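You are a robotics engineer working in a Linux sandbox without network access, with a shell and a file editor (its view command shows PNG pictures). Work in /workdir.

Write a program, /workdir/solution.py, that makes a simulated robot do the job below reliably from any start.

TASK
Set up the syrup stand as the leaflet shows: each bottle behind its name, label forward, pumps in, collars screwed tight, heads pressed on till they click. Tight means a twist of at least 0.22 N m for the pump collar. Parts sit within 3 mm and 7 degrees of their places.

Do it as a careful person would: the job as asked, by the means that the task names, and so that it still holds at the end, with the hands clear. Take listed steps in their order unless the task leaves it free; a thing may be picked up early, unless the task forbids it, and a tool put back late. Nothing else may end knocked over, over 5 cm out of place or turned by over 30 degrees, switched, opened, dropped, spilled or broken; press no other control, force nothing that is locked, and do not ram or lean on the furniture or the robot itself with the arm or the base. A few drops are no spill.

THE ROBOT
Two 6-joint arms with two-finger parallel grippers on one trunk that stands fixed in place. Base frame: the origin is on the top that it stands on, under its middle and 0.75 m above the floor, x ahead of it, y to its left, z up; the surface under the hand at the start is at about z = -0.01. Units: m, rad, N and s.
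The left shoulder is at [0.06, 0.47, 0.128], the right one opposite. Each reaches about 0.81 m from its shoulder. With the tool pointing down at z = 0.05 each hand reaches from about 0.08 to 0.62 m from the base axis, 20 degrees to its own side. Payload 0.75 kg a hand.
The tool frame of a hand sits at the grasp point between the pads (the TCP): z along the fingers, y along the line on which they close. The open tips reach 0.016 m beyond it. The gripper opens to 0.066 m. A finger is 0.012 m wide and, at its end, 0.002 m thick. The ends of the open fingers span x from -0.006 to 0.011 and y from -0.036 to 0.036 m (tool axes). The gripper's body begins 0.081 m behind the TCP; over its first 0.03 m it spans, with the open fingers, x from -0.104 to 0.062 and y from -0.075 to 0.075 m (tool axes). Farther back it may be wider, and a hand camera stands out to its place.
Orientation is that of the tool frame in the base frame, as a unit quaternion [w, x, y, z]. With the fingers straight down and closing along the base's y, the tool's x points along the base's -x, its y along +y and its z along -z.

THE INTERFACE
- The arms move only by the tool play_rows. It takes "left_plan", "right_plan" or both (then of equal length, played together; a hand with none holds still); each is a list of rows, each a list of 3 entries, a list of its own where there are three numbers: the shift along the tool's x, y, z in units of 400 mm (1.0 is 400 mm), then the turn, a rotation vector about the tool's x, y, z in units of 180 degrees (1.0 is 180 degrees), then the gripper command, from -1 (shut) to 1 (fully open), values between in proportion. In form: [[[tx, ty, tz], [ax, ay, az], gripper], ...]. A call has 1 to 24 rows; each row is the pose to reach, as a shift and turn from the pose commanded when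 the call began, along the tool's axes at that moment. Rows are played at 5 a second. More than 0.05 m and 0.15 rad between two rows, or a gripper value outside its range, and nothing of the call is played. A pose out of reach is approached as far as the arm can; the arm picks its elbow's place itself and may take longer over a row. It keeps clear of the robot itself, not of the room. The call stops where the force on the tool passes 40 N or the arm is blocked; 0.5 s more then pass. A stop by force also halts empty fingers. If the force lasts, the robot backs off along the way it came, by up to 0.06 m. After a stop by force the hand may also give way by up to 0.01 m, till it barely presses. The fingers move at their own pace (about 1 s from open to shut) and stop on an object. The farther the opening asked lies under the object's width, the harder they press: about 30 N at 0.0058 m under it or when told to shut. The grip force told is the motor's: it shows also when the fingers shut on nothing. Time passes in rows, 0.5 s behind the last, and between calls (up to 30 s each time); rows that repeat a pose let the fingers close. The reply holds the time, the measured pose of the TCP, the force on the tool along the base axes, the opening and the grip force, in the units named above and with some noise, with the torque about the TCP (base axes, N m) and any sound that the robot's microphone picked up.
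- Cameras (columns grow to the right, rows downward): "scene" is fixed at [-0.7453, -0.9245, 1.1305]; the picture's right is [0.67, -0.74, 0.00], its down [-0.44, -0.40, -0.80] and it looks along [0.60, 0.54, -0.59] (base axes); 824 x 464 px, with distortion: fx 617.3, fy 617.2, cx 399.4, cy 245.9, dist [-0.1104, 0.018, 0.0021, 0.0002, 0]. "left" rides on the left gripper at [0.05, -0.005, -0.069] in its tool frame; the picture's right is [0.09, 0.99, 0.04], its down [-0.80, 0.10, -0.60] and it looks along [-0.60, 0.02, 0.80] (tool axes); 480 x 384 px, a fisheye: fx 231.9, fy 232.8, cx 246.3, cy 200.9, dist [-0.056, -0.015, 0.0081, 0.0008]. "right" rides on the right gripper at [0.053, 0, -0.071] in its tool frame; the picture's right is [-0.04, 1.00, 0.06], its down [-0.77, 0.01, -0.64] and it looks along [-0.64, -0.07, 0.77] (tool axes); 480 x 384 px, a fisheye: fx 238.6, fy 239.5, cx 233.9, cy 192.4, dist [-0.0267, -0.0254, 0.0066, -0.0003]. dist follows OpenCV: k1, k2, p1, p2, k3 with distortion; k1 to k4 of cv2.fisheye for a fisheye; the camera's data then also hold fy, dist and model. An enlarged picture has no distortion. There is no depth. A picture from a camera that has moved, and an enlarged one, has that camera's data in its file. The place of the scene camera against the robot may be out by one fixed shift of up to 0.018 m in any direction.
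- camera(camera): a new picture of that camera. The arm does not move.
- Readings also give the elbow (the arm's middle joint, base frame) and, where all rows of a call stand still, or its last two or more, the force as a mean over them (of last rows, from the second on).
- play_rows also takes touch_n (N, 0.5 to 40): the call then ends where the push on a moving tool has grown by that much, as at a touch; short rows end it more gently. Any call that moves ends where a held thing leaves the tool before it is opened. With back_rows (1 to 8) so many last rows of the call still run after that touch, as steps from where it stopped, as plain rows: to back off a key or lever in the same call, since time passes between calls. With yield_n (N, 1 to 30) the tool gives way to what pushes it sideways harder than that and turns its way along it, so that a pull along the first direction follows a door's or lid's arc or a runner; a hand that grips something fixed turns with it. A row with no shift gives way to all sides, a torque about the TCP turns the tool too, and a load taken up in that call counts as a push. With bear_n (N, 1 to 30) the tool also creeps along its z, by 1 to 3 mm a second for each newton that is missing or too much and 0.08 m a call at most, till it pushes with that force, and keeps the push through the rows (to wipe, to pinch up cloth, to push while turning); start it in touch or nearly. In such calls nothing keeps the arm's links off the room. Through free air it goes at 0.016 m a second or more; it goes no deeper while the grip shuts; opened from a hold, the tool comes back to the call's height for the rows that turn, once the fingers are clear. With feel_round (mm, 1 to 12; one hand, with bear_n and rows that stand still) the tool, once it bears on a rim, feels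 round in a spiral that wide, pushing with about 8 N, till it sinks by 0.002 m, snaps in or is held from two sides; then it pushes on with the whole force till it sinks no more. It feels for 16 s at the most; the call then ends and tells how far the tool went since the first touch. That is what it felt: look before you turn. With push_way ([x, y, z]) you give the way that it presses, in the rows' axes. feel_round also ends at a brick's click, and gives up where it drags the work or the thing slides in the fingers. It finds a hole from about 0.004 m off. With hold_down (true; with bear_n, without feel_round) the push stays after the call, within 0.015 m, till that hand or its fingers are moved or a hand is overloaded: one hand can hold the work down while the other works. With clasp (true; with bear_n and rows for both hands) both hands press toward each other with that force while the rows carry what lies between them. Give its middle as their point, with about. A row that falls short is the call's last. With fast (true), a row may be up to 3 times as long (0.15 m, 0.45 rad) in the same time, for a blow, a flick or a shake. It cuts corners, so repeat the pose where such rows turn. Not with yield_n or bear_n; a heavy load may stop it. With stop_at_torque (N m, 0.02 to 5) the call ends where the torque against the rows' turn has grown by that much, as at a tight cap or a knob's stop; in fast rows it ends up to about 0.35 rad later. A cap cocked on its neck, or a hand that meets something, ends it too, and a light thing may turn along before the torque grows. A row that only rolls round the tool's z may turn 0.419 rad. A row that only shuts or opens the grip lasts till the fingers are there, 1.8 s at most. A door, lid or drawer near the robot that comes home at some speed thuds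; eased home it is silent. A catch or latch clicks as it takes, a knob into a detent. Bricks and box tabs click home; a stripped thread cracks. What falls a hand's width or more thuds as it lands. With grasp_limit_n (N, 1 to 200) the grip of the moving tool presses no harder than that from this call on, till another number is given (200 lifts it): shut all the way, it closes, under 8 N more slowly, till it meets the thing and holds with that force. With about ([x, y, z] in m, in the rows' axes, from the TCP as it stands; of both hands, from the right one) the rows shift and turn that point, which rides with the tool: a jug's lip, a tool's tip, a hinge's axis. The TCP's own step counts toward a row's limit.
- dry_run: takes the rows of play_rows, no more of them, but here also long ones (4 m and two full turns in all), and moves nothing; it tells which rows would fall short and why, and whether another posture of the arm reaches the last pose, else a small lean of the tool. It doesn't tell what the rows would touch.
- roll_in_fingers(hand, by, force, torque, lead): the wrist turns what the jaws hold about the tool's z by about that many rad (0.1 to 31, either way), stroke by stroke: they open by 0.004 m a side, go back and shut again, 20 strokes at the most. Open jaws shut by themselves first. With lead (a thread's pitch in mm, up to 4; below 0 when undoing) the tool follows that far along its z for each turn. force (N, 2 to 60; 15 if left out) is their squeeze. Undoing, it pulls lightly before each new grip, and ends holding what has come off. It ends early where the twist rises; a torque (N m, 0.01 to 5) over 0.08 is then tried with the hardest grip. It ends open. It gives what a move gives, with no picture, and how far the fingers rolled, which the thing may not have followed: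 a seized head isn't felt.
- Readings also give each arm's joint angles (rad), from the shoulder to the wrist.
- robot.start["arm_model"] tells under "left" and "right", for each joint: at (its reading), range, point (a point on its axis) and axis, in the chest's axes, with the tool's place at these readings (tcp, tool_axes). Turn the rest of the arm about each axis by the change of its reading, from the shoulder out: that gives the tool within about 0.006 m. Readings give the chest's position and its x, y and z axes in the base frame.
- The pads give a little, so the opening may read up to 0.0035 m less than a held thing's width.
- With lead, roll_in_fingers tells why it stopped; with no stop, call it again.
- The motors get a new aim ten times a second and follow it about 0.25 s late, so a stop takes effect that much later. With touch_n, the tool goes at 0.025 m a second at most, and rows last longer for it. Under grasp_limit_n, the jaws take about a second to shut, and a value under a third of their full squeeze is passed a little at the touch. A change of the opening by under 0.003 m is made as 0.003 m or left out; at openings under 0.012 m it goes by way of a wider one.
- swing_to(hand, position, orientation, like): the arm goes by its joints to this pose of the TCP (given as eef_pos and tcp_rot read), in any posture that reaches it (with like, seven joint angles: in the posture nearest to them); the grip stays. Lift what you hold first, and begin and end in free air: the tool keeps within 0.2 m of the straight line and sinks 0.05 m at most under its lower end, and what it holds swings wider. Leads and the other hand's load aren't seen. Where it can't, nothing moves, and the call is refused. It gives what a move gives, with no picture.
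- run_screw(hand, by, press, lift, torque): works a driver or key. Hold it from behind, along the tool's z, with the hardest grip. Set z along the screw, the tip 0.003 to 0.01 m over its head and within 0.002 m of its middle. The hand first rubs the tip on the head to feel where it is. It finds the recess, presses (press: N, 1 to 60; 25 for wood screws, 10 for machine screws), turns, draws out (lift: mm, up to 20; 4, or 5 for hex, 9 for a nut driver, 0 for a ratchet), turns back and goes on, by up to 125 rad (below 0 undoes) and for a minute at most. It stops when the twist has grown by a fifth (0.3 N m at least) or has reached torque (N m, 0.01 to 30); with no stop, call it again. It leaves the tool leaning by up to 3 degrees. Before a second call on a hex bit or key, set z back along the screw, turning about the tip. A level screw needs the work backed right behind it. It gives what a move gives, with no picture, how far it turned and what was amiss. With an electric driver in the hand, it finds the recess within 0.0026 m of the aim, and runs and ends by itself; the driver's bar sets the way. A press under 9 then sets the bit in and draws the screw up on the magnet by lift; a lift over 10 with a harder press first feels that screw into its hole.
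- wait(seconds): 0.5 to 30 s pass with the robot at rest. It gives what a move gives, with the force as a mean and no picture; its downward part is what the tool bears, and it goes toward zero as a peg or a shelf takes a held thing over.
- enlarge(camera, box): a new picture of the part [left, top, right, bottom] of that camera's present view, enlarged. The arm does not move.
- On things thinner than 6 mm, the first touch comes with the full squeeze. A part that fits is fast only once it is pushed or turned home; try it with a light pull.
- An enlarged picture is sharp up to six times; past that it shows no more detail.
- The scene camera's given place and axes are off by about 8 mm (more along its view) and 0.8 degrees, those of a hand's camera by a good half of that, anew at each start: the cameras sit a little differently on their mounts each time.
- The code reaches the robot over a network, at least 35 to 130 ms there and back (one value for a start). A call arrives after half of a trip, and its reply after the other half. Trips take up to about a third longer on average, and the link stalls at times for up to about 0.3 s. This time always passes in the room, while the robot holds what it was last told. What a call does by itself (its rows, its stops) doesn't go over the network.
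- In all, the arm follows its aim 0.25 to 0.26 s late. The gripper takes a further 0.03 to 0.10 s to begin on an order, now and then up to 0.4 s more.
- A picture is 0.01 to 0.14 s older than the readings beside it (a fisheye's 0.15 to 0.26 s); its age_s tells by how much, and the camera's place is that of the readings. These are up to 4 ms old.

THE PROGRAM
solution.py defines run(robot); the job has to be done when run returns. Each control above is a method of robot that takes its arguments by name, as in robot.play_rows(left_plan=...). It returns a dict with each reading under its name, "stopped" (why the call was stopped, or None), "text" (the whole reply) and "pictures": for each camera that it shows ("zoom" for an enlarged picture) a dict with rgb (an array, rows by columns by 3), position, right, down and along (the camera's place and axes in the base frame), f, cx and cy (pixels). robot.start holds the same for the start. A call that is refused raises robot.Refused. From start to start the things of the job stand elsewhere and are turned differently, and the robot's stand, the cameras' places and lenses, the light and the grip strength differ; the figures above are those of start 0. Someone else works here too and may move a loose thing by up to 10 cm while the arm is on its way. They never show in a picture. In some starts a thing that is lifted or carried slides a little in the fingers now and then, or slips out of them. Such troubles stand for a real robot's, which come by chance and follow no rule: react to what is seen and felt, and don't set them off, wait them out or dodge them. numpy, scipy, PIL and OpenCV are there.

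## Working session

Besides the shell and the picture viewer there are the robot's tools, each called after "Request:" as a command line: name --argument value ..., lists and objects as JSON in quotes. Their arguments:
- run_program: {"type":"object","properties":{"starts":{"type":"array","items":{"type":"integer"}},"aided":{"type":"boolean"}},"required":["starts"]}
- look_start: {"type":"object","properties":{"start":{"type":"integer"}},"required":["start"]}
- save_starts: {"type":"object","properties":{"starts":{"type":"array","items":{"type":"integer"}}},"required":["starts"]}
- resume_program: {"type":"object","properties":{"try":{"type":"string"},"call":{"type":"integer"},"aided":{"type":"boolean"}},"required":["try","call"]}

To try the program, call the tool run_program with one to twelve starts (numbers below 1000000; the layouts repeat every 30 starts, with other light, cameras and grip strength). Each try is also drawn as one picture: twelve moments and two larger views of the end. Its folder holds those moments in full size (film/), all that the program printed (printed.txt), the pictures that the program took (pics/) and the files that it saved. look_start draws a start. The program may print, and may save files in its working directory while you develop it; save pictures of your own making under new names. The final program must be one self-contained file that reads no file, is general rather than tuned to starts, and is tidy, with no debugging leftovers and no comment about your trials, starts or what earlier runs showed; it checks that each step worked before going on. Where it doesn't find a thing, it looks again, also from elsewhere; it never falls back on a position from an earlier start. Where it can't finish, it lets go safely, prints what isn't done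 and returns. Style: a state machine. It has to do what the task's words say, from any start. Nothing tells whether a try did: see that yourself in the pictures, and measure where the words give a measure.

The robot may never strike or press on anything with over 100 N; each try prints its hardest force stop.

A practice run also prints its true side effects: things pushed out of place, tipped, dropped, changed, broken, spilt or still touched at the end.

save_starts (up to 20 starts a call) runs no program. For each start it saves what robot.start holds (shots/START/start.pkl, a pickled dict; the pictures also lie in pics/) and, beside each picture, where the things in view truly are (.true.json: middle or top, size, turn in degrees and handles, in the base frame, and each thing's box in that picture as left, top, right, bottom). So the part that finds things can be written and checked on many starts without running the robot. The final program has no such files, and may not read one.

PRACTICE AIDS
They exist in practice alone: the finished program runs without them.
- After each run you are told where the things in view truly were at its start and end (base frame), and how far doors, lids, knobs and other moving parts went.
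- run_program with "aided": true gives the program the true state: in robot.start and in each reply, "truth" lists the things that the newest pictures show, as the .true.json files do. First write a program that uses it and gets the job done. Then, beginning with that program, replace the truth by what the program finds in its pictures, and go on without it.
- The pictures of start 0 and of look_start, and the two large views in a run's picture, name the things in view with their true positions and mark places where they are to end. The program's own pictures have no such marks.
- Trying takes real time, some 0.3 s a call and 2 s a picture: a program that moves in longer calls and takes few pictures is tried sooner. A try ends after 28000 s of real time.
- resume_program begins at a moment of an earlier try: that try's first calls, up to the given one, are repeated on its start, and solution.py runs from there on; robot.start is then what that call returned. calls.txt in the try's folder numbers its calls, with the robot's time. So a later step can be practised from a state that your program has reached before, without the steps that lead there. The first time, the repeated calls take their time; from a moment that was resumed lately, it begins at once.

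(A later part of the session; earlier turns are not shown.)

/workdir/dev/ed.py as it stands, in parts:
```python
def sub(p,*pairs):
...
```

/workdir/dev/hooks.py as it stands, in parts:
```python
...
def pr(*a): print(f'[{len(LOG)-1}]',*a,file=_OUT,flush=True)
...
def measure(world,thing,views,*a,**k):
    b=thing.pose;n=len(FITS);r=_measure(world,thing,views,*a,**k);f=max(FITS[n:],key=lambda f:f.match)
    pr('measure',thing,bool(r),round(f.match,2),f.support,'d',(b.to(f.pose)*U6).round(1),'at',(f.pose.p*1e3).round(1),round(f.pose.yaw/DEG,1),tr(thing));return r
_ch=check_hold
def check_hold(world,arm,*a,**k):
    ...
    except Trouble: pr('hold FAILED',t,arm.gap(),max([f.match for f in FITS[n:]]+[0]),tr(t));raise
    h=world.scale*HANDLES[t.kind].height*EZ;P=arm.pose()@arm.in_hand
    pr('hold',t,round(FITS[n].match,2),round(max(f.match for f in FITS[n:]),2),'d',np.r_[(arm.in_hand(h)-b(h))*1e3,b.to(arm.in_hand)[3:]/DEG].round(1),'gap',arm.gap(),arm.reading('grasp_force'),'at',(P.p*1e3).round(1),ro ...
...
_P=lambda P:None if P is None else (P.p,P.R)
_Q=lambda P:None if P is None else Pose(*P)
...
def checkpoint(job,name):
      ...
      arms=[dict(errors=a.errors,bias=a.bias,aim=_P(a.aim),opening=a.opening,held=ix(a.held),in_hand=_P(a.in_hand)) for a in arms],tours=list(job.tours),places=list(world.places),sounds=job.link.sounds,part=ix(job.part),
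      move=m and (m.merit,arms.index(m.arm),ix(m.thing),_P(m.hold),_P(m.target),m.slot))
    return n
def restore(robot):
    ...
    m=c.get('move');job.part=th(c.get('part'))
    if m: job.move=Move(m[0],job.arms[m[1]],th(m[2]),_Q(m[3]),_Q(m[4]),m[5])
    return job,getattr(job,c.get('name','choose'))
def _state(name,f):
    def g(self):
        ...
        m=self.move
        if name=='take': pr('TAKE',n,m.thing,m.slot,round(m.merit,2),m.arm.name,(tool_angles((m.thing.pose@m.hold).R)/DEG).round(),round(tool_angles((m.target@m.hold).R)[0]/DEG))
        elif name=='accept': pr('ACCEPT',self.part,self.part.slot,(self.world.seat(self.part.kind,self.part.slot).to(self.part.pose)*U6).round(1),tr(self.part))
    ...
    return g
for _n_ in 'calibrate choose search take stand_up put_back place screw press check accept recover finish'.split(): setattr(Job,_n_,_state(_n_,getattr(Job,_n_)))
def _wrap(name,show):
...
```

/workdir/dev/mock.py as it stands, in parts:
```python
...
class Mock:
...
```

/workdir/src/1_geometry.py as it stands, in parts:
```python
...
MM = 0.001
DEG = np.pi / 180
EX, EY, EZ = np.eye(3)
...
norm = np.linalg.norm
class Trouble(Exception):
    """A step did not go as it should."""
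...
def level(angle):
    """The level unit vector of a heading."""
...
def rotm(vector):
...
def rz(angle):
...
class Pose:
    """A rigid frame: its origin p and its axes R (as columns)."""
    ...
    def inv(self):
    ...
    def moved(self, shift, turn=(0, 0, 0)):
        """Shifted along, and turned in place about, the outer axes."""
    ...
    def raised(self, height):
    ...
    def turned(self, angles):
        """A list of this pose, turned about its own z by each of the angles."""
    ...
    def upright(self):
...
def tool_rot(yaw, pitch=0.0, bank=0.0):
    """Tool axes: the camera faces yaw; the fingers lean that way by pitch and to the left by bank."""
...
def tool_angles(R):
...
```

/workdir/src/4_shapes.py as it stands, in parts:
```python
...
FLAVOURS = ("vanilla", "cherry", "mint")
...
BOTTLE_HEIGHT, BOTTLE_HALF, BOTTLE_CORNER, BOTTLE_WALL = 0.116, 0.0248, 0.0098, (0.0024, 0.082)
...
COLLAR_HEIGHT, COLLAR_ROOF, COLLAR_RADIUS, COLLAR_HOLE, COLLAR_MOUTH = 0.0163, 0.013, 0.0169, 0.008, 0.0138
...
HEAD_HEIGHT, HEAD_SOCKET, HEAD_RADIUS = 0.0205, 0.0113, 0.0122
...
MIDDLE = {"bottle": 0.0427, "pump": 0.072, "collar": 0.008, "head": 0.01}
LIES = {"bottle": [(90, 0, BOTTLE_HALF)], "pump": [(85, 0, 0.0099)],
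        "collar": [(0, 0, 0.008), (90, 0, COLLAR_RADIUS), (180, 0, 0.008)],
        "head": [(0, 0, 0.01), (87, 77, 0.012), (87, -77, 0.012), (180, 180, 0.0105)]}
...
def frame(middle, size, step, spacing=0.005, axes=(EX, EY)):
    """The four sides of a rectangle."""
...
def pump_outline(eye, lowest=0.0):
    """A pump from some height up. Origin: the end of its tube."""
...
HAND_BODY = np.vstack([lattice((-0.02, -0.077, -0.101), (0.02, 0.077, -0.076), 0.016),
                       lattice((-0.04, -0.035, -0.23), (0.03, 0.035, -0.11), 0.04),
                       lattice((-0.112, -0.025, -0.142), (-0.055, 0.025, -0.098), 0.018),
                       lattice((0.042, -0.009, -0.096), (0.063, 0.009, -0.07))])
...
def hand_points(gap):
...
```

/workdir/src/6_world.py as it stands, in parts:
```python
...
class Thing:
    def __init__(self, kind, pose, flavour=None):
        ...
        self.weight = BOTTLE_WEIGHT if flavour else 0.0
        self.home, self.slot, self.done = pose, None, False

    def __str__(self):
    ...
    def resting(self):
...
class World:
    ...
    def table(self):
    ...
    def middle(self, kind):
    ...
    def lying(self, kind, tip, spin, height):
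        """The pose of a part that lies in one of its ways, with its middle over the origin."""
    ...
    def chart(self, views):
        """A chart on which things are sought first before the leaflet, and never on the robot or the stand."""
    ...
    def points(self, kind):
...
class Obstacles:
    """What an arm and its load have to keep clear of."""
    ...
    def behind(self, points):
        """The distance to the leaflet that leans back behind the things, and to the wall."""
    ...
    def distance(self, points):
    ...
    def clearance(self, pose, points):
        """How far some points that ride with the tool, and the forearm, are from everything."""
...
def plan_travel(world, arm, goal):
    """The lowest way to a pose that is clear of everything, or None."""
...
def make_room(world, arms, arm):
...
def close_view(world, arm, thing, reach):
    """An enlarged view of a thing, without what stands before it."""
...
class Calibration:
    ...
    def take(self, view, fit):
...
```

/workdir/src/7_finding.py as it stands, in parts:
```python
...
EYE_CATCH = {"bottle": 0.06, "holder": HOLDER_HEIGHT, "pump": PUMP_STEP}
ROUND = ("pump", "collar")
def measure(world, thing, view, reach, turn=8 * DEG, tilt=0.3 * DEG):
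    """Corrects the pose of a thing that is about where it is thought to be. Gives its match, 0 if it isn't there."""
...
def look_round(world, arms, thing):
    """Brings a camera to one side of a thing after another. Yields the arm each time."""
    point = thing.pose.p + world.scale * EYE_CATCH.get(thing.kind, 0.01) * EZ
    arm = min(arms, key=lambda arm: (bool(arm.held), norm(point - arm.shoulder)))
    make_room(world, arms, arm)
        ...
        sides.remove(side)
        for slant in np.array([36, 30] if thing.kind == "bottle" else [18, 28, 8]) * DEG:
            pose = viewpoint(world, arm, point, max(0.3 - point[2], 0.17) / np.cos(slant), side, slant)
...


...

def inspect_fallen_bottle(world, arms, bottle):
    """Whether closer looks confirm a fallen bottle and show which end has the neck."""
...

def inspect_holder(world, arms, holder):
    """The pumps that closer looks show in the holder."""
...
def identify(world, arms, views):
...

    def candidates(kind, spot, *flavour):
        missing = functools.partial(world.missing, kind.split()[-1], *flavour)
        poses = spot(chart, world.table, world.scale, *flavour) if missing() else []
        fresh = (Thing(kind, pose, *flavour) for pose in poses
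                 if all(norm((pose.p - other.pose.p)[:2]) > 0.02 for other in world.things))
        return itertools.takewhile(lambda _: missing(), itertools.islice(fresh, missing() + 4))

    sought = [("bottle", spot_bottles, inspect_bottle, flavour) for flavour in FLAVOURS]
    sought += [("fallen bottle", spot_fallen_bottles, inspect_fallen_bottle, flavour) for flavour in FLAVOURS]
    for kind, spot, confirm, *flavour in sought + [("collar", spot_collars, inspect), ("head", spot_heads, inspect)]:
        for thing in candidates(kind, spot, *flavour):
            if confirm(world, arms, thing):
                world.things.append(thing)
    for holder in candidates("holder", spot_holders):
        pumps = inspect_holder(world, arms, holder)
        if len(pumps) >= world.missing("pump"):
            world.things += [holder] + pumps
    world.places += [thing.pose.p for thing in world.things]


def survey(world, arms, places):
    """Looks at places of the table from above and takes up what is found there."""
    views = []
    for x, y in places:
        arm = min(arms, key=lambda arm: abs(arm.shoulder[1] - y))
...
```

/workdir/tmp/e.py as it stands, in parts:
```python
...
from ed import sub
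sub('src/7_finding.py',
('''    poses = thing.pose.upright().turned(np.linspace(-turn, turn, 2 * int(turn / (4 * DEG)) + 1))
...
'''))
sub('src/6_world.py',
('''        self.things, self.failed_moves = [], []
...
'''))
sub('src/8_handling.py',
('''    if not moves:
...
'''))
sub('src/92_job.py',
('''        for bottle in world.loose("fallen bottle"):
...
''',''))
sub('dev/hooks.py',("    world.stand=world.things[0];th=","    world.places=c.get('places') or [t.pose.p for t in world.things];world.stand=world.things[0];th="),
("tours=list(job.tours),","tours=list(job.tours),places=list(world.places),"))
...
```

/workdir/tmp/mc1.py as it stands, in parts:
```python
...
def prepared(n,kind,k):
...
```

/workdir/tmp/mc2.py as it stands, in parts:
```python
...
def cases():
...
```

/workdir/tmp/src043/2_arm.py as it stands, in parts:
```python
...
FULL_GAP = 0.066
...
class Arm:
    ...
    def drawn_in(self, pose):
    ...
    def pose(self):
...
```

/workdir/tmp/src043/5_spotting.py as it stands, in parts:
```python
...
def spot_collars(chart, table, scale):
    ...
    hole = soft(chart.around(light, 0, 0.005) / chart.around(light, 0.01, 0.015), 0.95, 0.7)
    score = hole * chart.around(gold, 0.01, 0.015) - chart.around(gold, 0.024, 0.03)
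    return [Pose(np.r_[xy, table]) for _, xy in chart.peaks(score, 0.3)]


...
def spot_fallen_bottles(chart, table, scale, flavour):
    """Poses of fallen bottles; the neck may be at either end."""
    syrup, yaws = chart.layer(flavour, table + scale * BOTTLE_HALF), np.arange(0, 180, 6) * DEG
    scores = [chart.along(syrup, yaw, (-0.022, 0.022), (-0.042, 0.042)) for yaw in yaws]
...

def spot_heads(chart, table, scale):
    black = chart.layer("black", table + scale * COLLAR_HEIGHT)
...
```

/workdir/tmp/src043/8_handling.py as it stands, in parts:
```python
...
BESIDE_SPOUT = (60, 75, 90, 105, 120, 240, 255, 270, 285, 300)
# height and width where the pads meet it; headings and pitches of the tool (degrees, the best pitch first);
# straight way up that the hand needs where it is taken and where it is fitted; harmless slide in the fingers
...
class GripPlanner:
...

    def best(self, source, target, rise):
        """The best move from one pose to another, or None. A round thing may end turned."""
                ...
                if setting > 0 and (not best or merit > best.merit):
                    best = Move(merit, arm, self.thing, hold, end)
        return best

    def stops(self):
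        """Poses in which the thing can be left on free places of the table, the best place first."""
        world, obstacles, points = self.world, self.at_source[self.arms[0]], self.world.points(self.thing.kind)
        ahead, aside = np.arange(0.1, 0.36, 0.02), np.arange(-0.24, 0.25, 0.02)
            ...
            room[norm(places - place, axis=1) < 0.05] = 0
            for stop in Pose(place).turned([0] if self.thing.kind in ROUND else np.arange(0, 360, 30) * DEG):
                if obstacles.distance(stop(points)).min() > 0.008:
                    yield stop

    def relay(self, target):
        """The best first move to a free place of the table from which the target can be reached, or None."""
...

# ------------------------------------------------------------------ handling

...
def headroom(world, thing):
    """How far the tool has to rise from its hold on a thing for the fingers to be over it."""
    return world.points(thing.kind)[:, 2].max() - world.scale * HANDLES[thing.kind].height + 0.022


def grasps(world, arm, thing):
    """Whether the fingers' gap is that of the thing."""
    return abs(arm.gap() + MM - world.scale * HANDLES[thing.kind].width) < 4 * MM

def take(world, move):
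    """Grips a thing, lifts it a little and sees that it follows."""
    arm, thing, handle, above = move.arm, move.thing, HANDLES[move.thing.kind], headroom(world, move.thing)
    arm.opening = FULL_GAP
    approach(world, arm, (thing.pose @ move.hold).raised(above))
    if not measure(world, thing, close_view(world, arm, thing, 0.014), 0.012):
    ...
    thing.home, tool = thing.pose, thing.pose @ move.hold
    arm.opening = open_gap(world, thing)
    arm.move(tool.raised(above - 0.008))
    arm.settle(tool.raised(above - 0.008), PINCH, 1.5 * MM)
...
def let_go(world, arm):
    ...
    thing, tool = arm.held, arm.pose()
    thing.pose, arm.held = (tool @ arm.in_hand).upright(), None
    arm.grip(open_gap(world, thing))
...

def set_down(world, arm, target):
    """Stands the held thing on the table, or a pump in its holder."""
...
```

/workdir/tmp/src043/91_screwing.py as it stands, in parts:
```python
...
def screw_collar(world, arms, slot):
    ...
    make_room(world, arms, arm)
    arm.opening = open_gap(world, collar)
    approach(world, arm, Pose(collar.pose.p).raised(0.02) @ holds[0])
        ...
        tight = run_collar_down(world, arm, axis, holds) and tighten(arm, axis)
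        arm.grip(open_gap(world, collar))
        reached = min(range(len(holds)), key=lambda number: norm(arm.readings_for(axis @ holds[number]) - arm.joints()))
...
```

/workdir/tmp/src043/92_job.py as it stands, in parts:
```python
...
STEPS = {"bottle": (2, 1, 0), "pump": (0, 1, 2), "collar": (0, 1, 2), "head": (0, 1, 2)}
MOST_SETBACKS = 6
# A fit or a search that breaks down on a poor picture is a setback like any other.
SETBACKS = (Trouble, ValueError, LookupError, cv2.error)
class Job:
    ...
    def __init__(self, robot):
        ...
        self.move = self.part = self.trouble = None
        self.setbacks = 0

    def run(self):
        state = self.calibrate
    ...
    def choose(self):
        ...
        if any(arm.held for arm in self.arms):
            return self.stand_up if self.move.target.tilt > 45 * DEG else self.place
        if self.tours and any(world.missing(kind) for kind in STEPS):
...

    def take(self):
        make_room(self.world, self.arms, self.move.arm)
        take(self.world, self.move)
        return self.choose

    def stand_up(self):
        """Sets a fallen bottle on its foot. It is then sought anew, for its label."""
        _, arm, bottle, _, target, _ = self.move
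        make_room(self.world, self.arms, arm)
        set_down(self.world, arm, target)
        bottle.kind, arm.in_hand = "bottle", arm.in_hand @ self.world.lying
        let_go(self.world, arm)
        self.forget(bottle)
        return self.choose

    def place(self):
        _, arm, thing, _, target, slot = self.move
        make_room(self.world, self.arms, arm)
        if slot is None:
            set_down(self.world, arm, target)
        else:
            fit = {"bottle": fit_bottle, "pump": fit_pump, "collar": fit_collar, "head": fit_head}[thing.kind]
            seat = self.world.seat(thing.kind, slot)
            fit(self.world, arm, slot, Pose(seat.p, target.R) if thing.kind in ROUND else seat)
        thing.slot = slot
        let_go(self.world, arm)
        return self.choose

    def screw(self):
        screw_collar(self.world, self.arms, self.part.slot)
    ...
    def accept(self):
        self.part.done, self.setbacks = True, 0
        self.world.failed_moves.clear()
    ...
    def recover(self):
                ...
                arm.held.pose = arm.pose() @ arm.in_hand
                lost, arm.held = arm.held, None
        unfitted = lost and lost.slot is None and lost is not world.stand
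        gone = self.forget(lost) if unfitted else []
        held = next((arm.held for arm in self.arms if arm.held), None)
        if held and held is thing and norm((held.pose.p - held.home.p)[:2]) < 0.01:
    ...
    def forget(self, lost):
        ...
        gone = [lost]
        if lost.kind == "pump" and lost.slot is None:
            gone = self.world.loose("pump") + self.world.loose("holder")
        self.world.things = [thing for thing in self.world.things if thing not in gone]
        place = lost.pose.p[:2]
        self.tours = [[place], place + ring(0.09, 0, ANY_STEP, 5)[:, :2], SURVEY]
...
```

```bash
cd /workdir && python3 - <<'E'
import sys; sys.path.insert(0,'dev')
from ed import sub
sub('src/5_spotting.py',
('''    score = hole * chart.around(gold, 0.01, 0.015) - chart.around(gold, 0.024, 0.03)
    return [Pose(np.r_[xy, table]) for _, xy in chart.peaks(score, 0.3)]
''','''    body = np.maximum(hole * chart.around(gold, 0.01, 0.015), 0.6 * chart.around(gold, 0, 0.01))
    return [Pose(np.r_[xy, table]) for _, xy in chart.peaks(body - chart.around(gold, 0.024, 0.03), 0.3)]
'''),
('''    """Poses of fallen bottles; the neck may be at either end."""
''',''),
('''def spot_heads(''','''def spot_fallen_pumps(chart, table, scale):
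    """Places of fallen pumps: a pale ridge with a pump's edges."""
    light, edges = (chart.layer(hue, table + 0.01) for hue in ("light", "grain"))
    lie = Pose(R=rotm(EX * np.pi / 2)) @ Pose(-MIDDLE["pump"] * EZ)
    sides, yaws, scores = moved_edges(pump_outline(EY), lie), np.arange(0, 360, 4) * DEG, []
    for yaw in yaws:
        left, right = (chart.beside(light, side * 0.013 * level(yaw)) for side in (-1, 1))
        ridge = soft(light - np.maximum(left, right), 0, 0.08) * soft(np.minimum(left, right), 0.4, 0.6)
        traced = chart.traced(edges, moved_edges(sides[abs(sides[:, 4]) > 0.9], Pose(R=rz(yaw)), scale))
        scores.append(chart.along(ridge, yaw, (-0.003, 0.003), (-0.07, 0.07)) * traced.astype(np.float32))
    return turned_peaks(chart, table, yaws, scores, 0.2, 0.07)


def spot_heads('''))
sub('src/7_finding.py',
('''    point = thing.pose.p + world.scale * EYE_CATCH.get(thing.kind, 0.01) * EZ
''','''    point = thing.pose(world.scale * (MIDDLE if thing.tipped else EYE_CATCH).get(thing.kind, 0.01) * EZ)
    slants = np.array([36, 30] if thing.kind == "bottle" and not thing.tipped else [18, 28, 8]) * DEG
'''),
('''np.array([36, 30] if thing.kind == "bottle" else [18, 28, 8]) * DEG:''','slants:'),
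(('def inspect_fallen_bottle','def inspect_holder'),'''def inspect_lying(world, arms, thing):
    """Whether closer looks confirm a part that may lie in any of its ways. It gets the one that matches best."""
    ways = [Thing(thing.kind, pose @ world.lying(thing.kind, *lie), thing.flavour)
            for lie in LIES[thing.kind] for pose in thing.pose.turned([0, np.pi])]
    thing.pose, matches = ways[0].pose, np.zeros(len(ways))
    for number, arm in enumerate(itertools.islice(look_round(world, arms, thing), 3)):
        view = close_view(world, arm, thing, 0.03)
        matches += [measure(world, way, view, 0.014, (8 if match else 90) * DEG) for way, match in zip(ways, matches)]
        thing.pose = ways[matches.argmax()].pose
        if (number or matches.any()) and not any(way.tipped and match for way, match in zip(ways, matches)):
            break
    return matches.any()


'''),
(('    def candidates(','    world.places +='),'''    def candidates(kind, spot, *flavour):
        missing = functools.partial(world.missing, kind, *flavour)
        poses = spot(chart, world.table, world.scale, *flavour) if missing() else []
        fresh = (Thing(kind, pose, *flavour) for pose in poses
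                 if all(norm((pose.p - other.pose(world.middle(other.kind)))[:2]) > 0.02 for other in world.things))
        return itertools.takewhile(lambda _: missing(), itertools.islice(fresh, missing() + 4))

    def seek(kind, spot, confirm, *flavour):
        for thing in candidates(kind, spot, *flavour):
            if confirm(world, arms, thing):
                world.things.append(thing)

    for (spot, confirm), flavour in itertools.product(
            [(spot_bottles, inspect_bottle), (spot_fallen_bottles, inspect_lying)], FLAVOURS):
        seek("bottle", spot, confirm, flavour)
    seek("collar", spot_collars, inspect_lying)
    seek("head", spot_heads, inspect_lying)
    for holder in candidates("holder", spot_holders):
        pumps = inspect_holder(world, arms, holder)
        if len(pumps) >= world.missing("pump"):
            world.things += [holder] + pumps
    if not world.missing("holder"):
        seek("pump", spot_fallen_pumps, inspect_lying)
'''))
sub('src/6_world.py',
('''        self.home, self.slot, self.done = pose, None, False
''','''        self.home, self.handle, self.slot, self.done = pose, None, None, False
'''))
sub('src/8_handling.py',
(('# height and width where','    def best('),'''# In a part's own frame: the point that is pinched and the width there; headings and pitches of the tool (degrees,
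# the best pitch first). Then the straight way up that the hand needs where it is taken and where it is fitted,
# the slide in the fingers that is harmless, and how far the open fingers draw back before they rise.
Handle = collections.namedtuple("Handle", "point width headings pitches rise_from rise_to slide back", defaults=[0])
HANDLES = {
    "bottle": Handle(0.058 * EZ, 2 * BOTTLE_HALF, (0, 90, 180, 270), (15, 25, 5, 35, 45), 0.08, 0.036, 0.01),
    "pump": Handle(0.1175 * EZ, 0.0151, ALL_ROUND, (20, 30, 10, 40, 50, 58, 66), 0.115, 0.115, 0.006),
    "collar": Handle(0.008 * EZ, 2 * COLLAR_RADIUS, ALL_ROUND, (10, 20, 0, 30), 0.04, 0.065, 0.004),
    "head": Handle(0.013 * EZ, 2 * HEAD_RADIUS, BESIDE_SPOUT, (10, 20, 0, 30), 0.04, 0.04, 0.0055),
}
# What differs for a part that is hemmed in, and for one that has fallen over by one or two quarter turns.
HEMMED_IN = [dict(pitches=(0, 15, 30, -15, 42, -30, 52))]
HEMMED_IN_HEAD = [dict(HEMMED_IN[0], headings=(45, 135, 225, 315)),
                  dict(HEMMED_IN[0], headings=(0, 180), point=np.array([0, -0.0147, 0.011]), width=0.053)]
TIPPED = {1: dict(pitches=(52, -42, 60, -52, -38, 48, -75, 105, 90, -90)),
          2: dict(pitches=(142, -132, -128, 138, -165, 180))}
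TIPPED_PART = {("bottle", 1): dict(point=MIDDLE["bottle"] * EZ, rise_to=0.08),
               ("head", 1): dict(point=3.5 * MM * EZ, headings=(13, 167, 193, 347), back=0.015),
               ("head", 2): dict(point=0.009 * EZ, back=0.015)}
Move = collections.namedtuple("Move", "merit arm thing handle hold target slot", defaults=[None])


def handles(thing):
    """The ways to hold a thing as it stands or lies, the usual one first."""
    if thing.tipped:
        changes = [TIPPED[thing.tipped] | TIPPED_PART.get((thing.kind, thing.tipped), {})]
    else:
        changes = [{}] + HEMMED_IN + HEMMED_IN_HEAD * (thing.kind == "head")
    return [HANDLES[thing.kind]._replace(**change) for change in changes]


class GripPlanner:
    """Finds how a thing is best held so that it can be both taken and set down."""

    def __init__(self, world, arms, thing, slot=None, handle=None):
        self.world, self.arms, self.thing, self.handle = world, arms, thing, handle or handles(thing)[0]
        mates = [other for other in world.things if other is thing or slot is not None and other.slot == slot]
        self.at_source = {arm: Obstacles(world, arm, [thing]) for arm in arms}
        self.at_target = {arm: Obstacles(world, arm, mates) for arm in arms}
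        hand = hand_points(open_gap(world, self.handle))
        self.bulk = hand[hand[:, 2] < (0.007 if thing.kind == "pump" else np.inf)]
        self.known = {}

    def hold(self, azimuth, pitch):
        """The tool's pose in the thing's frame."""
        R = tool_rot(azimuth * DEG, pitch * DEG)
        return Pose(self.world.scale * self.handle.point - R @ PINCH, R)

    def merit(self, obstacles, tool, rise):
        """From 0 to 1, how easily and freely the tool comes straight down to a pose; below 0 if it can't."""
        if abs(tool.R[2, 1]) > 0.1 or tool(HAND_BODY)[:, 2].min() < self.world.table:
            return -1
        arm, key = obstacles.arm, (obstacles, rise, *np.round(np.r_[tool.p, tool.R[:, 0], tool.R[:, 2]], 3))
        if key not in self.known:
            merit = min(arm.ease(tool), arm.ease(tool.raised(rise)) + 0.02, 0.3) / 0.27 - 0.1
            if merit > 0:
                room = min(obstacles.clearance(tool.raised(height), self.bulk) for height in (0, rise / 2, rise))
                merit = min(merit, (room - 3 * MM) / 0.012, 10 * (1 - arm.strain(tool, self.thing.weight)))
            self.known[key] = merit
        return self.known[key]

'''),
('best = Move(merit, arm, self.thing, hold, end)','best = Move(merit, arm, self.thing, self.handle, hold, end)'),
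('''    def stops(self):
        """Poses in which the thing can be left on free places of the table, the best place first."""
''','''    def stops(self, lie):
        """Poses in which the thing can be left in a lie on free places of the table, the best place first."""
        yaws = [0] if self.thing.kind in ROUND and abs(lie.R[2, 2]) > 0.7 else np.arange(0, 360, 30) * DEG
'''),
('''            for stop in Pose(place).turned([0] if self.thing.kind in ROUND else np.arange(0, 360, 30) * DEG):
''','''            for stop in (pose @ lie for pose in Pose(place).turned(yaws)):
'''),
(('    def relay(','# ------------------------------------------------------------------ handling'),'''    def relay(self, target, handle):
        """The best move by a handle to a free place of the table from which the target can be reached, or None."""
        world, source, best = self.world, self.thing.pose, None
        taker = GripPlanner(world, self.arms, self.thing, handle=handle)
        foot = np.r_[source(world.middle(self.thing.kind))[:2], world.table]
        for stop in self.stops(source.moved(-foot) if self.thing.tipped else Pose()):
            second = self.best(stop, target, self.handle.rise_to)
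            first = second and taker.best(source, stop, handle.rise_from)
            if first and (not best or first.merit * second.merit > best.merit):
                best = first._replace(merit=first.merit * second.merit)
                if best.merit > 0.85:
                    break
        return best


def choose_move(world, arms, kind, slots):
    """The next move of a part toward one of the slots, which are tried in their order."""
    moves, pairs = [], []
    fallen = [thing for thing in world.loose(kind) if thing.tipped and kind != "pump"]
    for slot in slots:
        seat = world.seat(kind, slot)
        for thing in world.loose(kind):
            if thing.flavour in (None, world.order[slot]) and thing not in fallen:
                planner = GripPlanner(world, arms, thing, slot)
                move = planner.best(thing.pose, seat, planner.handle.rise_to)
                moves += [move._replace(slot=slot)] if move else []
                pairs += [(planner, seat)] if thing.tipped or kind != "pump" else []
        if any(move.merit > 0.2 or kind == "pump" for move in moves):
            break
    else:
        moves += [move._replace(merit=move.merit / 4) for move in relay_moves(pairs)]
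    for thing in [] if moves else fallen:
        moves += righting_moves(world, arms, thing)
    if not moves:
        raise Trouble(f"no {kind} can be brought to its place")
    return max(moves, key=lambda move: move.merit)


def relay_moves(pairs):
    """Moves by way of a free place for the first of some pairs of planner and target that has any."""
    moves = []
    for planner, target in itertools.takewhile(lambda _: not moves, pairs):
        for handle in handles(planner.thing):
            moves += filter(None, [planner.relay(target, handle)])
            if any(move.merit > 0.2 for move in moves):
                break
    return moves


def righting_moves(world, arms, thing):
    """Moves that bring a fallen thing a quarter turn nearer to upright, or else lay it so that this can be done."""
    planner = GripPlanner(world, arms, thing)
    lie = world.lying(thing.kind, 90, 150, planner.handle.width / 2) if thing.tipped == 2 else Pose()
    targets = list(planner.stops(lie))
    moves = list(filter(None, (planner.best(thing.pose, target, planner.handle.rise_to) for target in targets)))
    return moves or relay_moves((planner, target) for target in targets[:12])


def open_gap(world, handle):
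    return min(world.scale * handle.width + 0.018, FULL_GAP)


'''),
('''    return world.points(thing.kind)[:, 2].max() - world.scale * HANDLES[thing.kind].height + 0.022
''','''    return ((world.points(thing.kind) - world.scale * thing.handle.point) @ thing.resting.R[2]).max() + 0.022
'''),
('world.scale * HANDLES[thing.kind].width) < 4 * MM','world.scale * thing.handle.width) < 4 * MM'),
('''    arm, thing, handle, above = move.arm, move.thing, HANDLES[move.thing.kind], headroom(world, move.thing)
    arm.opening = FULL_GAP
''','''    arm, thing, handle = move.arm, move.thing, move.handle
    arm.opening, thing.handle = FULL_GAP, handle
    above = headroom(world, thing)
'''),
('''    arm.opening = open_gap(world, thing)
''','''    arm.opening = open_gap(world, handle)
'''),
(('    thing.pose, arm.held = (tool @ arm.in_hand).upright(), None','def set_down'),'''    thing.pose, arm.held = tool @ arm.in_hand, None
    thing.pose = thing.resting
    arm.grip(open_gap(world, thing.handle))
    if thing.handle.back:
        arm.move(arm.drawn_in(tool @ Pose(-thing.handle.back * EZ)), 0.004)
    arm.move(arm.drawn_in((tool @ Pose(-thing.handle.back * EZ)).raised(headroom(world, thing))), 0.01)


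'''))
sub('src/91_screwing.py',('arm.opening = open_gap(world, collar)','arm.opening = open_gap(world, collar.handle)'),('arm.grip(open_gap(world, collar))','arm.grip(open_gap(world, collar.handle))'))
sub('src/92_job.py',
('MOST_SETBACKS = 6\n','MOST_SETBACKS, MOST_TAKES = 6, 10\n'),
('''        self.setbacks = 0

''','''        self.setbacks = self.takes = 0

'''),
('return self.stand_up if self.move.target.tilt > 45 * DEG else self.place','return self.place'),
(('    def take(self):','    def screw('),'''    def take(self):
        self.takes += 1
        if self.takes > MOST_TAKES:
            self.trouble = Trouble(f"the {self.move.thing} doesn't come right")
            return self.finish
        make_room(self.world, self.arms, self.move.arm)
        take(self.world, self.move)
        return self.choose

    def place(self):
        """Fits the held thing, or leaves it on the table. A fallen one is then sought anew, to see how it lies."""
        _, arm, thing, _, _, target, slot = self.move
        fallen = thing.home.tilt > 45 * DEG
        make_room(self.world, self.arms, arm)
        if slot is None:
            set_down(self.world, arm, target)
        else:
            fit = {"bottle": fit_bottle, "pump": fit_pump, "collar": fit_collar, "head": fit_head}[thing.kind]
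            seat = self.world.seat(thing.kind, slot)
            fit(self.world, arm, slot, Pose(seat.p, target.R) if thing.kind in ROUND else seat)
        thing.slot = slot
        let_go(self.world, arm)
        if fallen and slot is None:
            self.forget(thing)
        return self.choose

'''),
('self.part.done, self.setbacks = True, 0','self.part.done, self.setbacks, self.takes = True, 0, 0'),
('''                lost, arm.held = arm.held, None
''','''                lost, arm.held = arm.held, None
                if self.move.slot is not None and norm((lost.pose.p - self.move.target.p)[:2]) < 0.01:
                    lost.pose, lost.slot = self.move.target.raised(5 * MM), self.move.slot
'''),
('''        if lost.kind == "pump" and lost.slot is None:
            gone = self.world.loose("pump") + self.world.loose("holder")
''','''        if lost.kind == "pump" and lost.slot is None and not lost.tipped and norm(lost.pose.p - lost.home.p) < 0.02:
            gone = [thing for thing in self.world.loose("pump") + self.world.loose("holder") if not thing.tipped]
'''),
('place = lost.pose.p[:2]','place = lost.pose(self.world.middle(lost.kind))[:2]'))
sub('dev/hooks.py',
("h=world.scale*HANDLES[t.kind].height*EZ","h=world.scale*t.handle.point"),
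("choose search take stand_up put_back","choose search take put_back"),
("move=m and (m.merit,arms.index(m.arm),ix(m.thing),_P(m.hold),_P(m.target),m.slot))","move=m and (m.merit,arms.index(m.arm),ix(m.thing),_P(m.hold),_P(m.target),m.slot,tuple(m.handle)),homes=[_P(t.home) for t in world.things])"),
("job.move=Move(m[0],job.arms[m[1]],th(m[2]),_Q(m[3]),_Q(m[4]),m[5])","job.move=Move(m[0],job.arms[m[1]],th(m[2]),Handle(*m[6]) if len(m)>6 else th(m[2]) and HANDLES[th(m[2]).kind],_Q(m[3]),_Q(m[4]),m[5])\n    for t,h in zip(world.things,c.get('homes',[])): t.home=_Q(h)\n    for t in world.things: t.handle=job.move.handle if m and t is job.move.thing else HANDLES.get(t.kind)"),
("pr('measure',thing,bool(r),","pr('measure',thing,thing.tipped or '',bool(r),"),
("round(tool_angles((m.target@m.hold).R)[0]/DEG))","(tool_angles((m.target@m.hold).R)[:2]/DEG).round(),'tipped',m.thing.tipped,'width',m.handle.width)"))
E
./mk; python3 dev/lint.py; python3 --version
cat > tmp/mc3.py <<'E'
import sys,time; sys.path.insert(0,'tmp')
from mc2 import *
for n,k,w,m,t in cases():
    loose=w.loose;w.loose=lambda kk:[x for x in loose(kk) if kk!=t.kind or x is t];t0=time.time();ob=Obstacles(w,m.arms[0],[t]);bh=ob.behind(t.pose.p[None])[0];ob.behind=lambda p:1
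    try: x=choose_move(w,m.arms,t.kind,STEPS[t.kind][k:]);r='%.2f %s w%.3f %s'%(x.merit*4,x.arm.name,x.handle.width,(tool_angles(x.hold.R)/DEG).round())
    except Trouble: r='FAIL'
    print(n,t,'behind %.0f gap %.0f'%(bh*1e3,1e3*ob.distance(t.pose(w.points(t.kind))).min()),r,round(time.time()-t0),flush=True)
E
cat > tmp/t4.py <<'E'
import sys,time; sys.path.insert(0,'tmp')
from mc1 import *
rng=np.random.default_rng(0)
for n in [0,1,2,3,4,5,6,7,9,10,12,13,14,15,16,17]:
    o=[];t0=time.time();m=Mock(n)
    for kind in LIES:
      for lie in [l for l in LIES[kind] if l[0]]:
        k=rng.integers(3);w,b=prepared(n,kind,k);loose=w.loose;w.loose=lambda kk:[x for x in loose(kk) if kk!=kind or x is b]
        while 1:
            b.pose=Pose([rng.uniform(.05,.35),rng.uniform(-.3,.3),w.table],rz(rng.uniform(0,6.28)))@w.lying(kind,*lie)
            if Obstacles(w,m.arms[0],[b]).distance(b.pose(w.points(b.kind))).min()>.012: break
        w.places.append(b.pose.p);s=f'| {kind[0]}{b.tipped}'
        for step in range(6):
          try:
            x=choose_move(w,m.arms,kind,STEPS[kind][k:])
            a=x.arm;a.held,a.in_hand=b,x.hold.inv();a.pose=lambda:(b.pose@x.hold).raised(.115 if kind=='pump' else .02)
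            ok=plan_travel(w,a,(x.target@x.hold).raised(.115 if kind=='pump' else .03));a.held=None
            low=ok and min(p(np.vstack([HAND_BODY,x.hold.inv()(w.points(kind))]))[:,2].min() for p in ok)-w.table
            before=b.tipped;b.pose=x.target
            s+=f" {'R' if b.tipped==before else ''}{a.name[0]}{x.hold.tilt/DEG:.0f}:{x.merit:.1f}{'' if ok else ' NOWAY'}{' LOW' if ok and low<.005 else ''}"
            if not b.tipped: break
            if before==2 and b.tipped==1 and kind=='head': b.pose=b.pose@Pose(R=rz(-73*DEG))
          except Trouble: s+=' FAIL';break
        o.append(s)
    print(n,*o,round(time.time()-t0),flush=True)
E
(timeout 560 python3 tmp/mc3.py > tmp/o1.txt 2>&1 & timeout 560 python3 tmp/t4.py > tmp/o2.txt 2>&1; wait); cat tmp/o1.txt tmp/o2.txt
```

```text
2331 solution.py
unused []
undefined []
4_shapes.py 215 121     openings = [(ring(COLLAR_HOLE, COLLAR_HEIGHT, ANY_STEP), over > 0.2), (ring(COLLAR_MOUTH, 0, ANY_STEP), over < -0.2),
Python 3.13.15
23 head behind 23 gap 23 0.23 right w0.053 [ 0. 30.  0.] 3
0 head behind 161 gap 17 0.24 right w0.024 [120.  52.   0.] 3
1 head behind 86 gap 7 0.21 right w0.024 [45. 30.  0.] 3
1 head behind 23 gap 22 0.10 right w0.024 [135.  15.  -0.] 3
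2 head behind 119 gap 8 0.26 right w0.053 [180. -15.   0.] 3
7 head behind 86 gap 7 FAIL 3
9 head behind 97 gap 7 0.43 right w0.024 [90. 42.  0.] 4
9 head behind 22 gap 35 0.21 right w0.024 [45. 52. -0.] 2
9 head behind 41 gap 17 0.34 right w0.024 [-45.  -0.   0.] 2
13 head behind 61 gap 20 0.15 right w0.053 [ 0. -0.  0.] 4
13 head behind 141 gap 24 0.79 right w0.024 [135. -15.   0.] 3
15 head behind 69 gap 12 0.70 right w0.053 [180.  15.   0.] 5
15 head behind 123 gap 23 0.22 left w0.024 [120. -15.   0.] 4
17 head behind 127 gap 15 0.69 left w0.053 [180. -15.   0.] 4
20 head behind 22 gap 12 0.10 right w0.053 [ 0. 30.  0.] 3
23 head behind 30 gap 9 0.01 right w0.053 [ 0. 52.  0.] 3
26 head behind 128 gap 20 0.52 right w0.024 [60. 42.  0.] 3
26 head behind 24 gap 19 FAIL 10
26 head behind 23 gap 16 0.11 right w0.053 [180.  30.   0.] 3
26 head behind 58 gap 9 0.12 right w0.053 [180.  30.   0.] 5
26 head behind 50 gap 6 0.47 right w0.053 [ 0. 15.  0.] 5
27 head behind 65 gap 18 0.27 right w0.024 [-135.   30.   -0.] 4
27 head behind 85 gap 22 0.56 right w0.024 [-135.   42.   -0.] 5
27 head behind 197 gap 9 1.03 right w0.053 [ 0. -0.  0.] 3
27 head behind 45 gap 10 0.46 right w0.053 [180.  30.   0.] 3
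28 head behind 39 gap 43 0.72 right w0.024 [-135.   -0.    0.] 4
28 head behind 41 gap 25 0.36 right w0.024 [-135.  -15.    0.] 2
28 head behind 43 gap 21 0.34 right w0.024 [-135.  -15.    0.] 2
16 collar behind 117 gap 7 0.00 left w0.034 [-120.  -30.    0.] 4
0 | b1 Rr90:0.0 r138:0.9 | p1 l128:1.0 | c1 r128:1.0 NOWAY | c2 l38:1.0 LOW Rl105:0.5 l128:1.0 | h1 Rr75:0.2 r128:1.0 | h1 Rl105:0.2 l128:1.0 LOW | h2 l38:1.0 Rr105:0.3 l128:1.0 29
1 | b1 FAIL | p1 l120:0.2 | c1 r128:0.2 | c2 r38:0.8 l128:0.2 LOW | h1 Rl105:0.4 l128:1.0 | h1 Rl128:0.3 l128:1.0 | h2 l38:1.0 LOW Rl105:0.4 l128:1.0 22
2 | b1 Rl90:0.3 l138:0.9 | p1 l138:0.9 | c1 l128:1.0 | c2 l38:1.0 Rl105:0.5 l128:1.0 | h1 r128:0.8 | h1 l128:1.0 | h2 Rl38:0.4 l38:0.7 LOW Rl75:0.3 l128:1.0 LOW 29
3 | b1 Rr75:0.0 r128:1.0 | p1 r128:0.4 | c1 Rr75:0.5 l128:1.0 | c2 r38:0.9 l128:0.9 LOW | h1 l128:1.0 | h1 l128:1.0 | h2 Rl38:0.5 r48:0.9 Rl105:0.5 l128:1.0 25
4 | b1 FAIL | p1 l128:1.0 | c1 l128:1.0 LOW | c2 l48:0.9 l128:0.1 LOW | h1 l128:1.0 | h1 l128:1.0 LOW | h2 Rl38:0.3 r38:1.0 LOW Rl75:0.5 r128:1.0 17
5 | b1 Rl90:0.2 l128:1.0 | p1 FAIL | c1 l128:1.0 | c2 r38:1.0 l128:0.3 LOW | h1 Rl90:0.3 l128:1.0 LOW | h1 l128:0.3 | h2 Rr38:0.2 r38:1.0 Rr105:0.4 r128:1.0 32
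6 | b1 l128:1.0 | p1 r105:0.1 | c1 Rr105:0.5 l128:1.0 | c2 r38:1.0 Rl105:0.5 l128:1.0 | h1 l128:1.0 LOW | h1 r128:1.0 | h2 l38:0.3 LOW Rl105:0.4 r128:1.0 15
7 | b1 l128:1.0 | p1 l105:0.1 | c1 Rl75:0.1 l128:1.0 | c2 l38:0.9 l128:1.0 | h1 l128:1.0 LOW | h1 l128:0.9 | h2 Rl38:0.3 r38:1.0 LOW Rl105:0.2 r128:1.0 21
9 | b1 r128:0.6 | p1 l128:0.8 | c1 Rr105:0.5 r128:1.0 | c2 r38:1.0 LOW Rr105:0.5 r128:1.0 | h1 l128:1.0 | h1 Rr120:0.8 r128:1.0 | h2 Rr38:0.1 r48:0.8 Rr75:0.5 r128:1.0 LOW 25
10 | b1 Rl90:0.3 l128:1.0 | p1 l128:0.7 | c1 Rl75:0.1 l128:1.0 LOW | c2 l38:1.0 l128:1.0 | h1 Rl75:0.3 l128:1.0 LOW | h1 l128:1.0 | h2 Rr15:0.5 l38:1.0 Rl75:0.3 l128:1.0 31
12 | b1 Rl75:0.0 r128:1.0 | p1 Rl105:0.1 r128:1.0 | c1 l128:1.0 | c2 r38:1.0 LOW Rr105:0.5 r128:1.0 | h1 r128:1.0 | h1 l138:0.9 | h2 r38:0.5 LOW Rr105:0.5 r128:1.0 LOW 17
13 | b1 l128:1.0 LOW | p1 Rr75:0.0 l128:1.0 | c1 r128:1.0 LOW | c2 r38:0.6 Rl75:0.5 l128:1.0 | h1 l128:1.0 | h1 Rl105:0.2 l138:0.9 | h2 Rl38:0.7 l38:1.0 Rl105:0.2 l128:1.0 25
14 | b1 r128:1.0 | p1 l120:0.7 | c1 r128:0.4 LOW | c2 r38:1.0 LOW Rr75:0.5 l128:1.0 | h1 r128:1.0 LOW | h1 Rr105:0.5 r128:1.0 LOW | h2 l38:1.0 Rl105:0.5 l128:1.0 15
15 | b1 FAIL | p1 l105:0.2 | c1 FAIL | c2 l38:1.0 r128:1.0 LOW | h1 l128:1.0 LOW | h1 Rl75:0.1 l138:0.9 | h2 Rl38:0.3 r38:1.0 Rl120:0.8 l128:1.0 38
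16 | b1 Rl105:0.1 l128:1.0 | p1 l105:0.2 | c1 r128:1.0 | c2 r38:1.0 l128:0.5 LOW | h1 r128:0.4 LOW | h1 Rr75:0.0 l128:1.0 | h2 l38:1.0 Rl105:0.5 l128:1.0 15
17 | b1 Rl105:0.2 r128:1.0 | p1 Rr75:0.1 r128:1.0 | c1 r128:1.0 | c2 r38:1.0 Rl105:0.5 l128:1.0 | h1 r128:0.9 | h1 Rl75:0.4 r138:0.9 | h2 Rl38:0.6 r48:0.9 Rl105:0.5 l128:1.0 27
```

```bash
cd /workdir && ls && wc -l src/*.py && cat mk
```

```text
__pycache__
dev
mk
pics
rng
runs
shots
solution.py
sq
src
start0
tmp
   133 src/1_geometry.py
   305 src/2_arm.py
   263 src/3_vision.py
   287 src/4_shapes.py
    90 src/5_spotting.py
   365 src/6_world.py
   171 src/7_finding.py
   415 src/8_handling.py
   100 src/91_screwing.py
   202 src/92_job.py
  2331 total
#!/bin/bash
# ./mk [dev files...]
cd /workdir; cat src/[0-9]*.py "$@" > solution.py; python3 -m py_compile solution.py && wc -l solution.py
```

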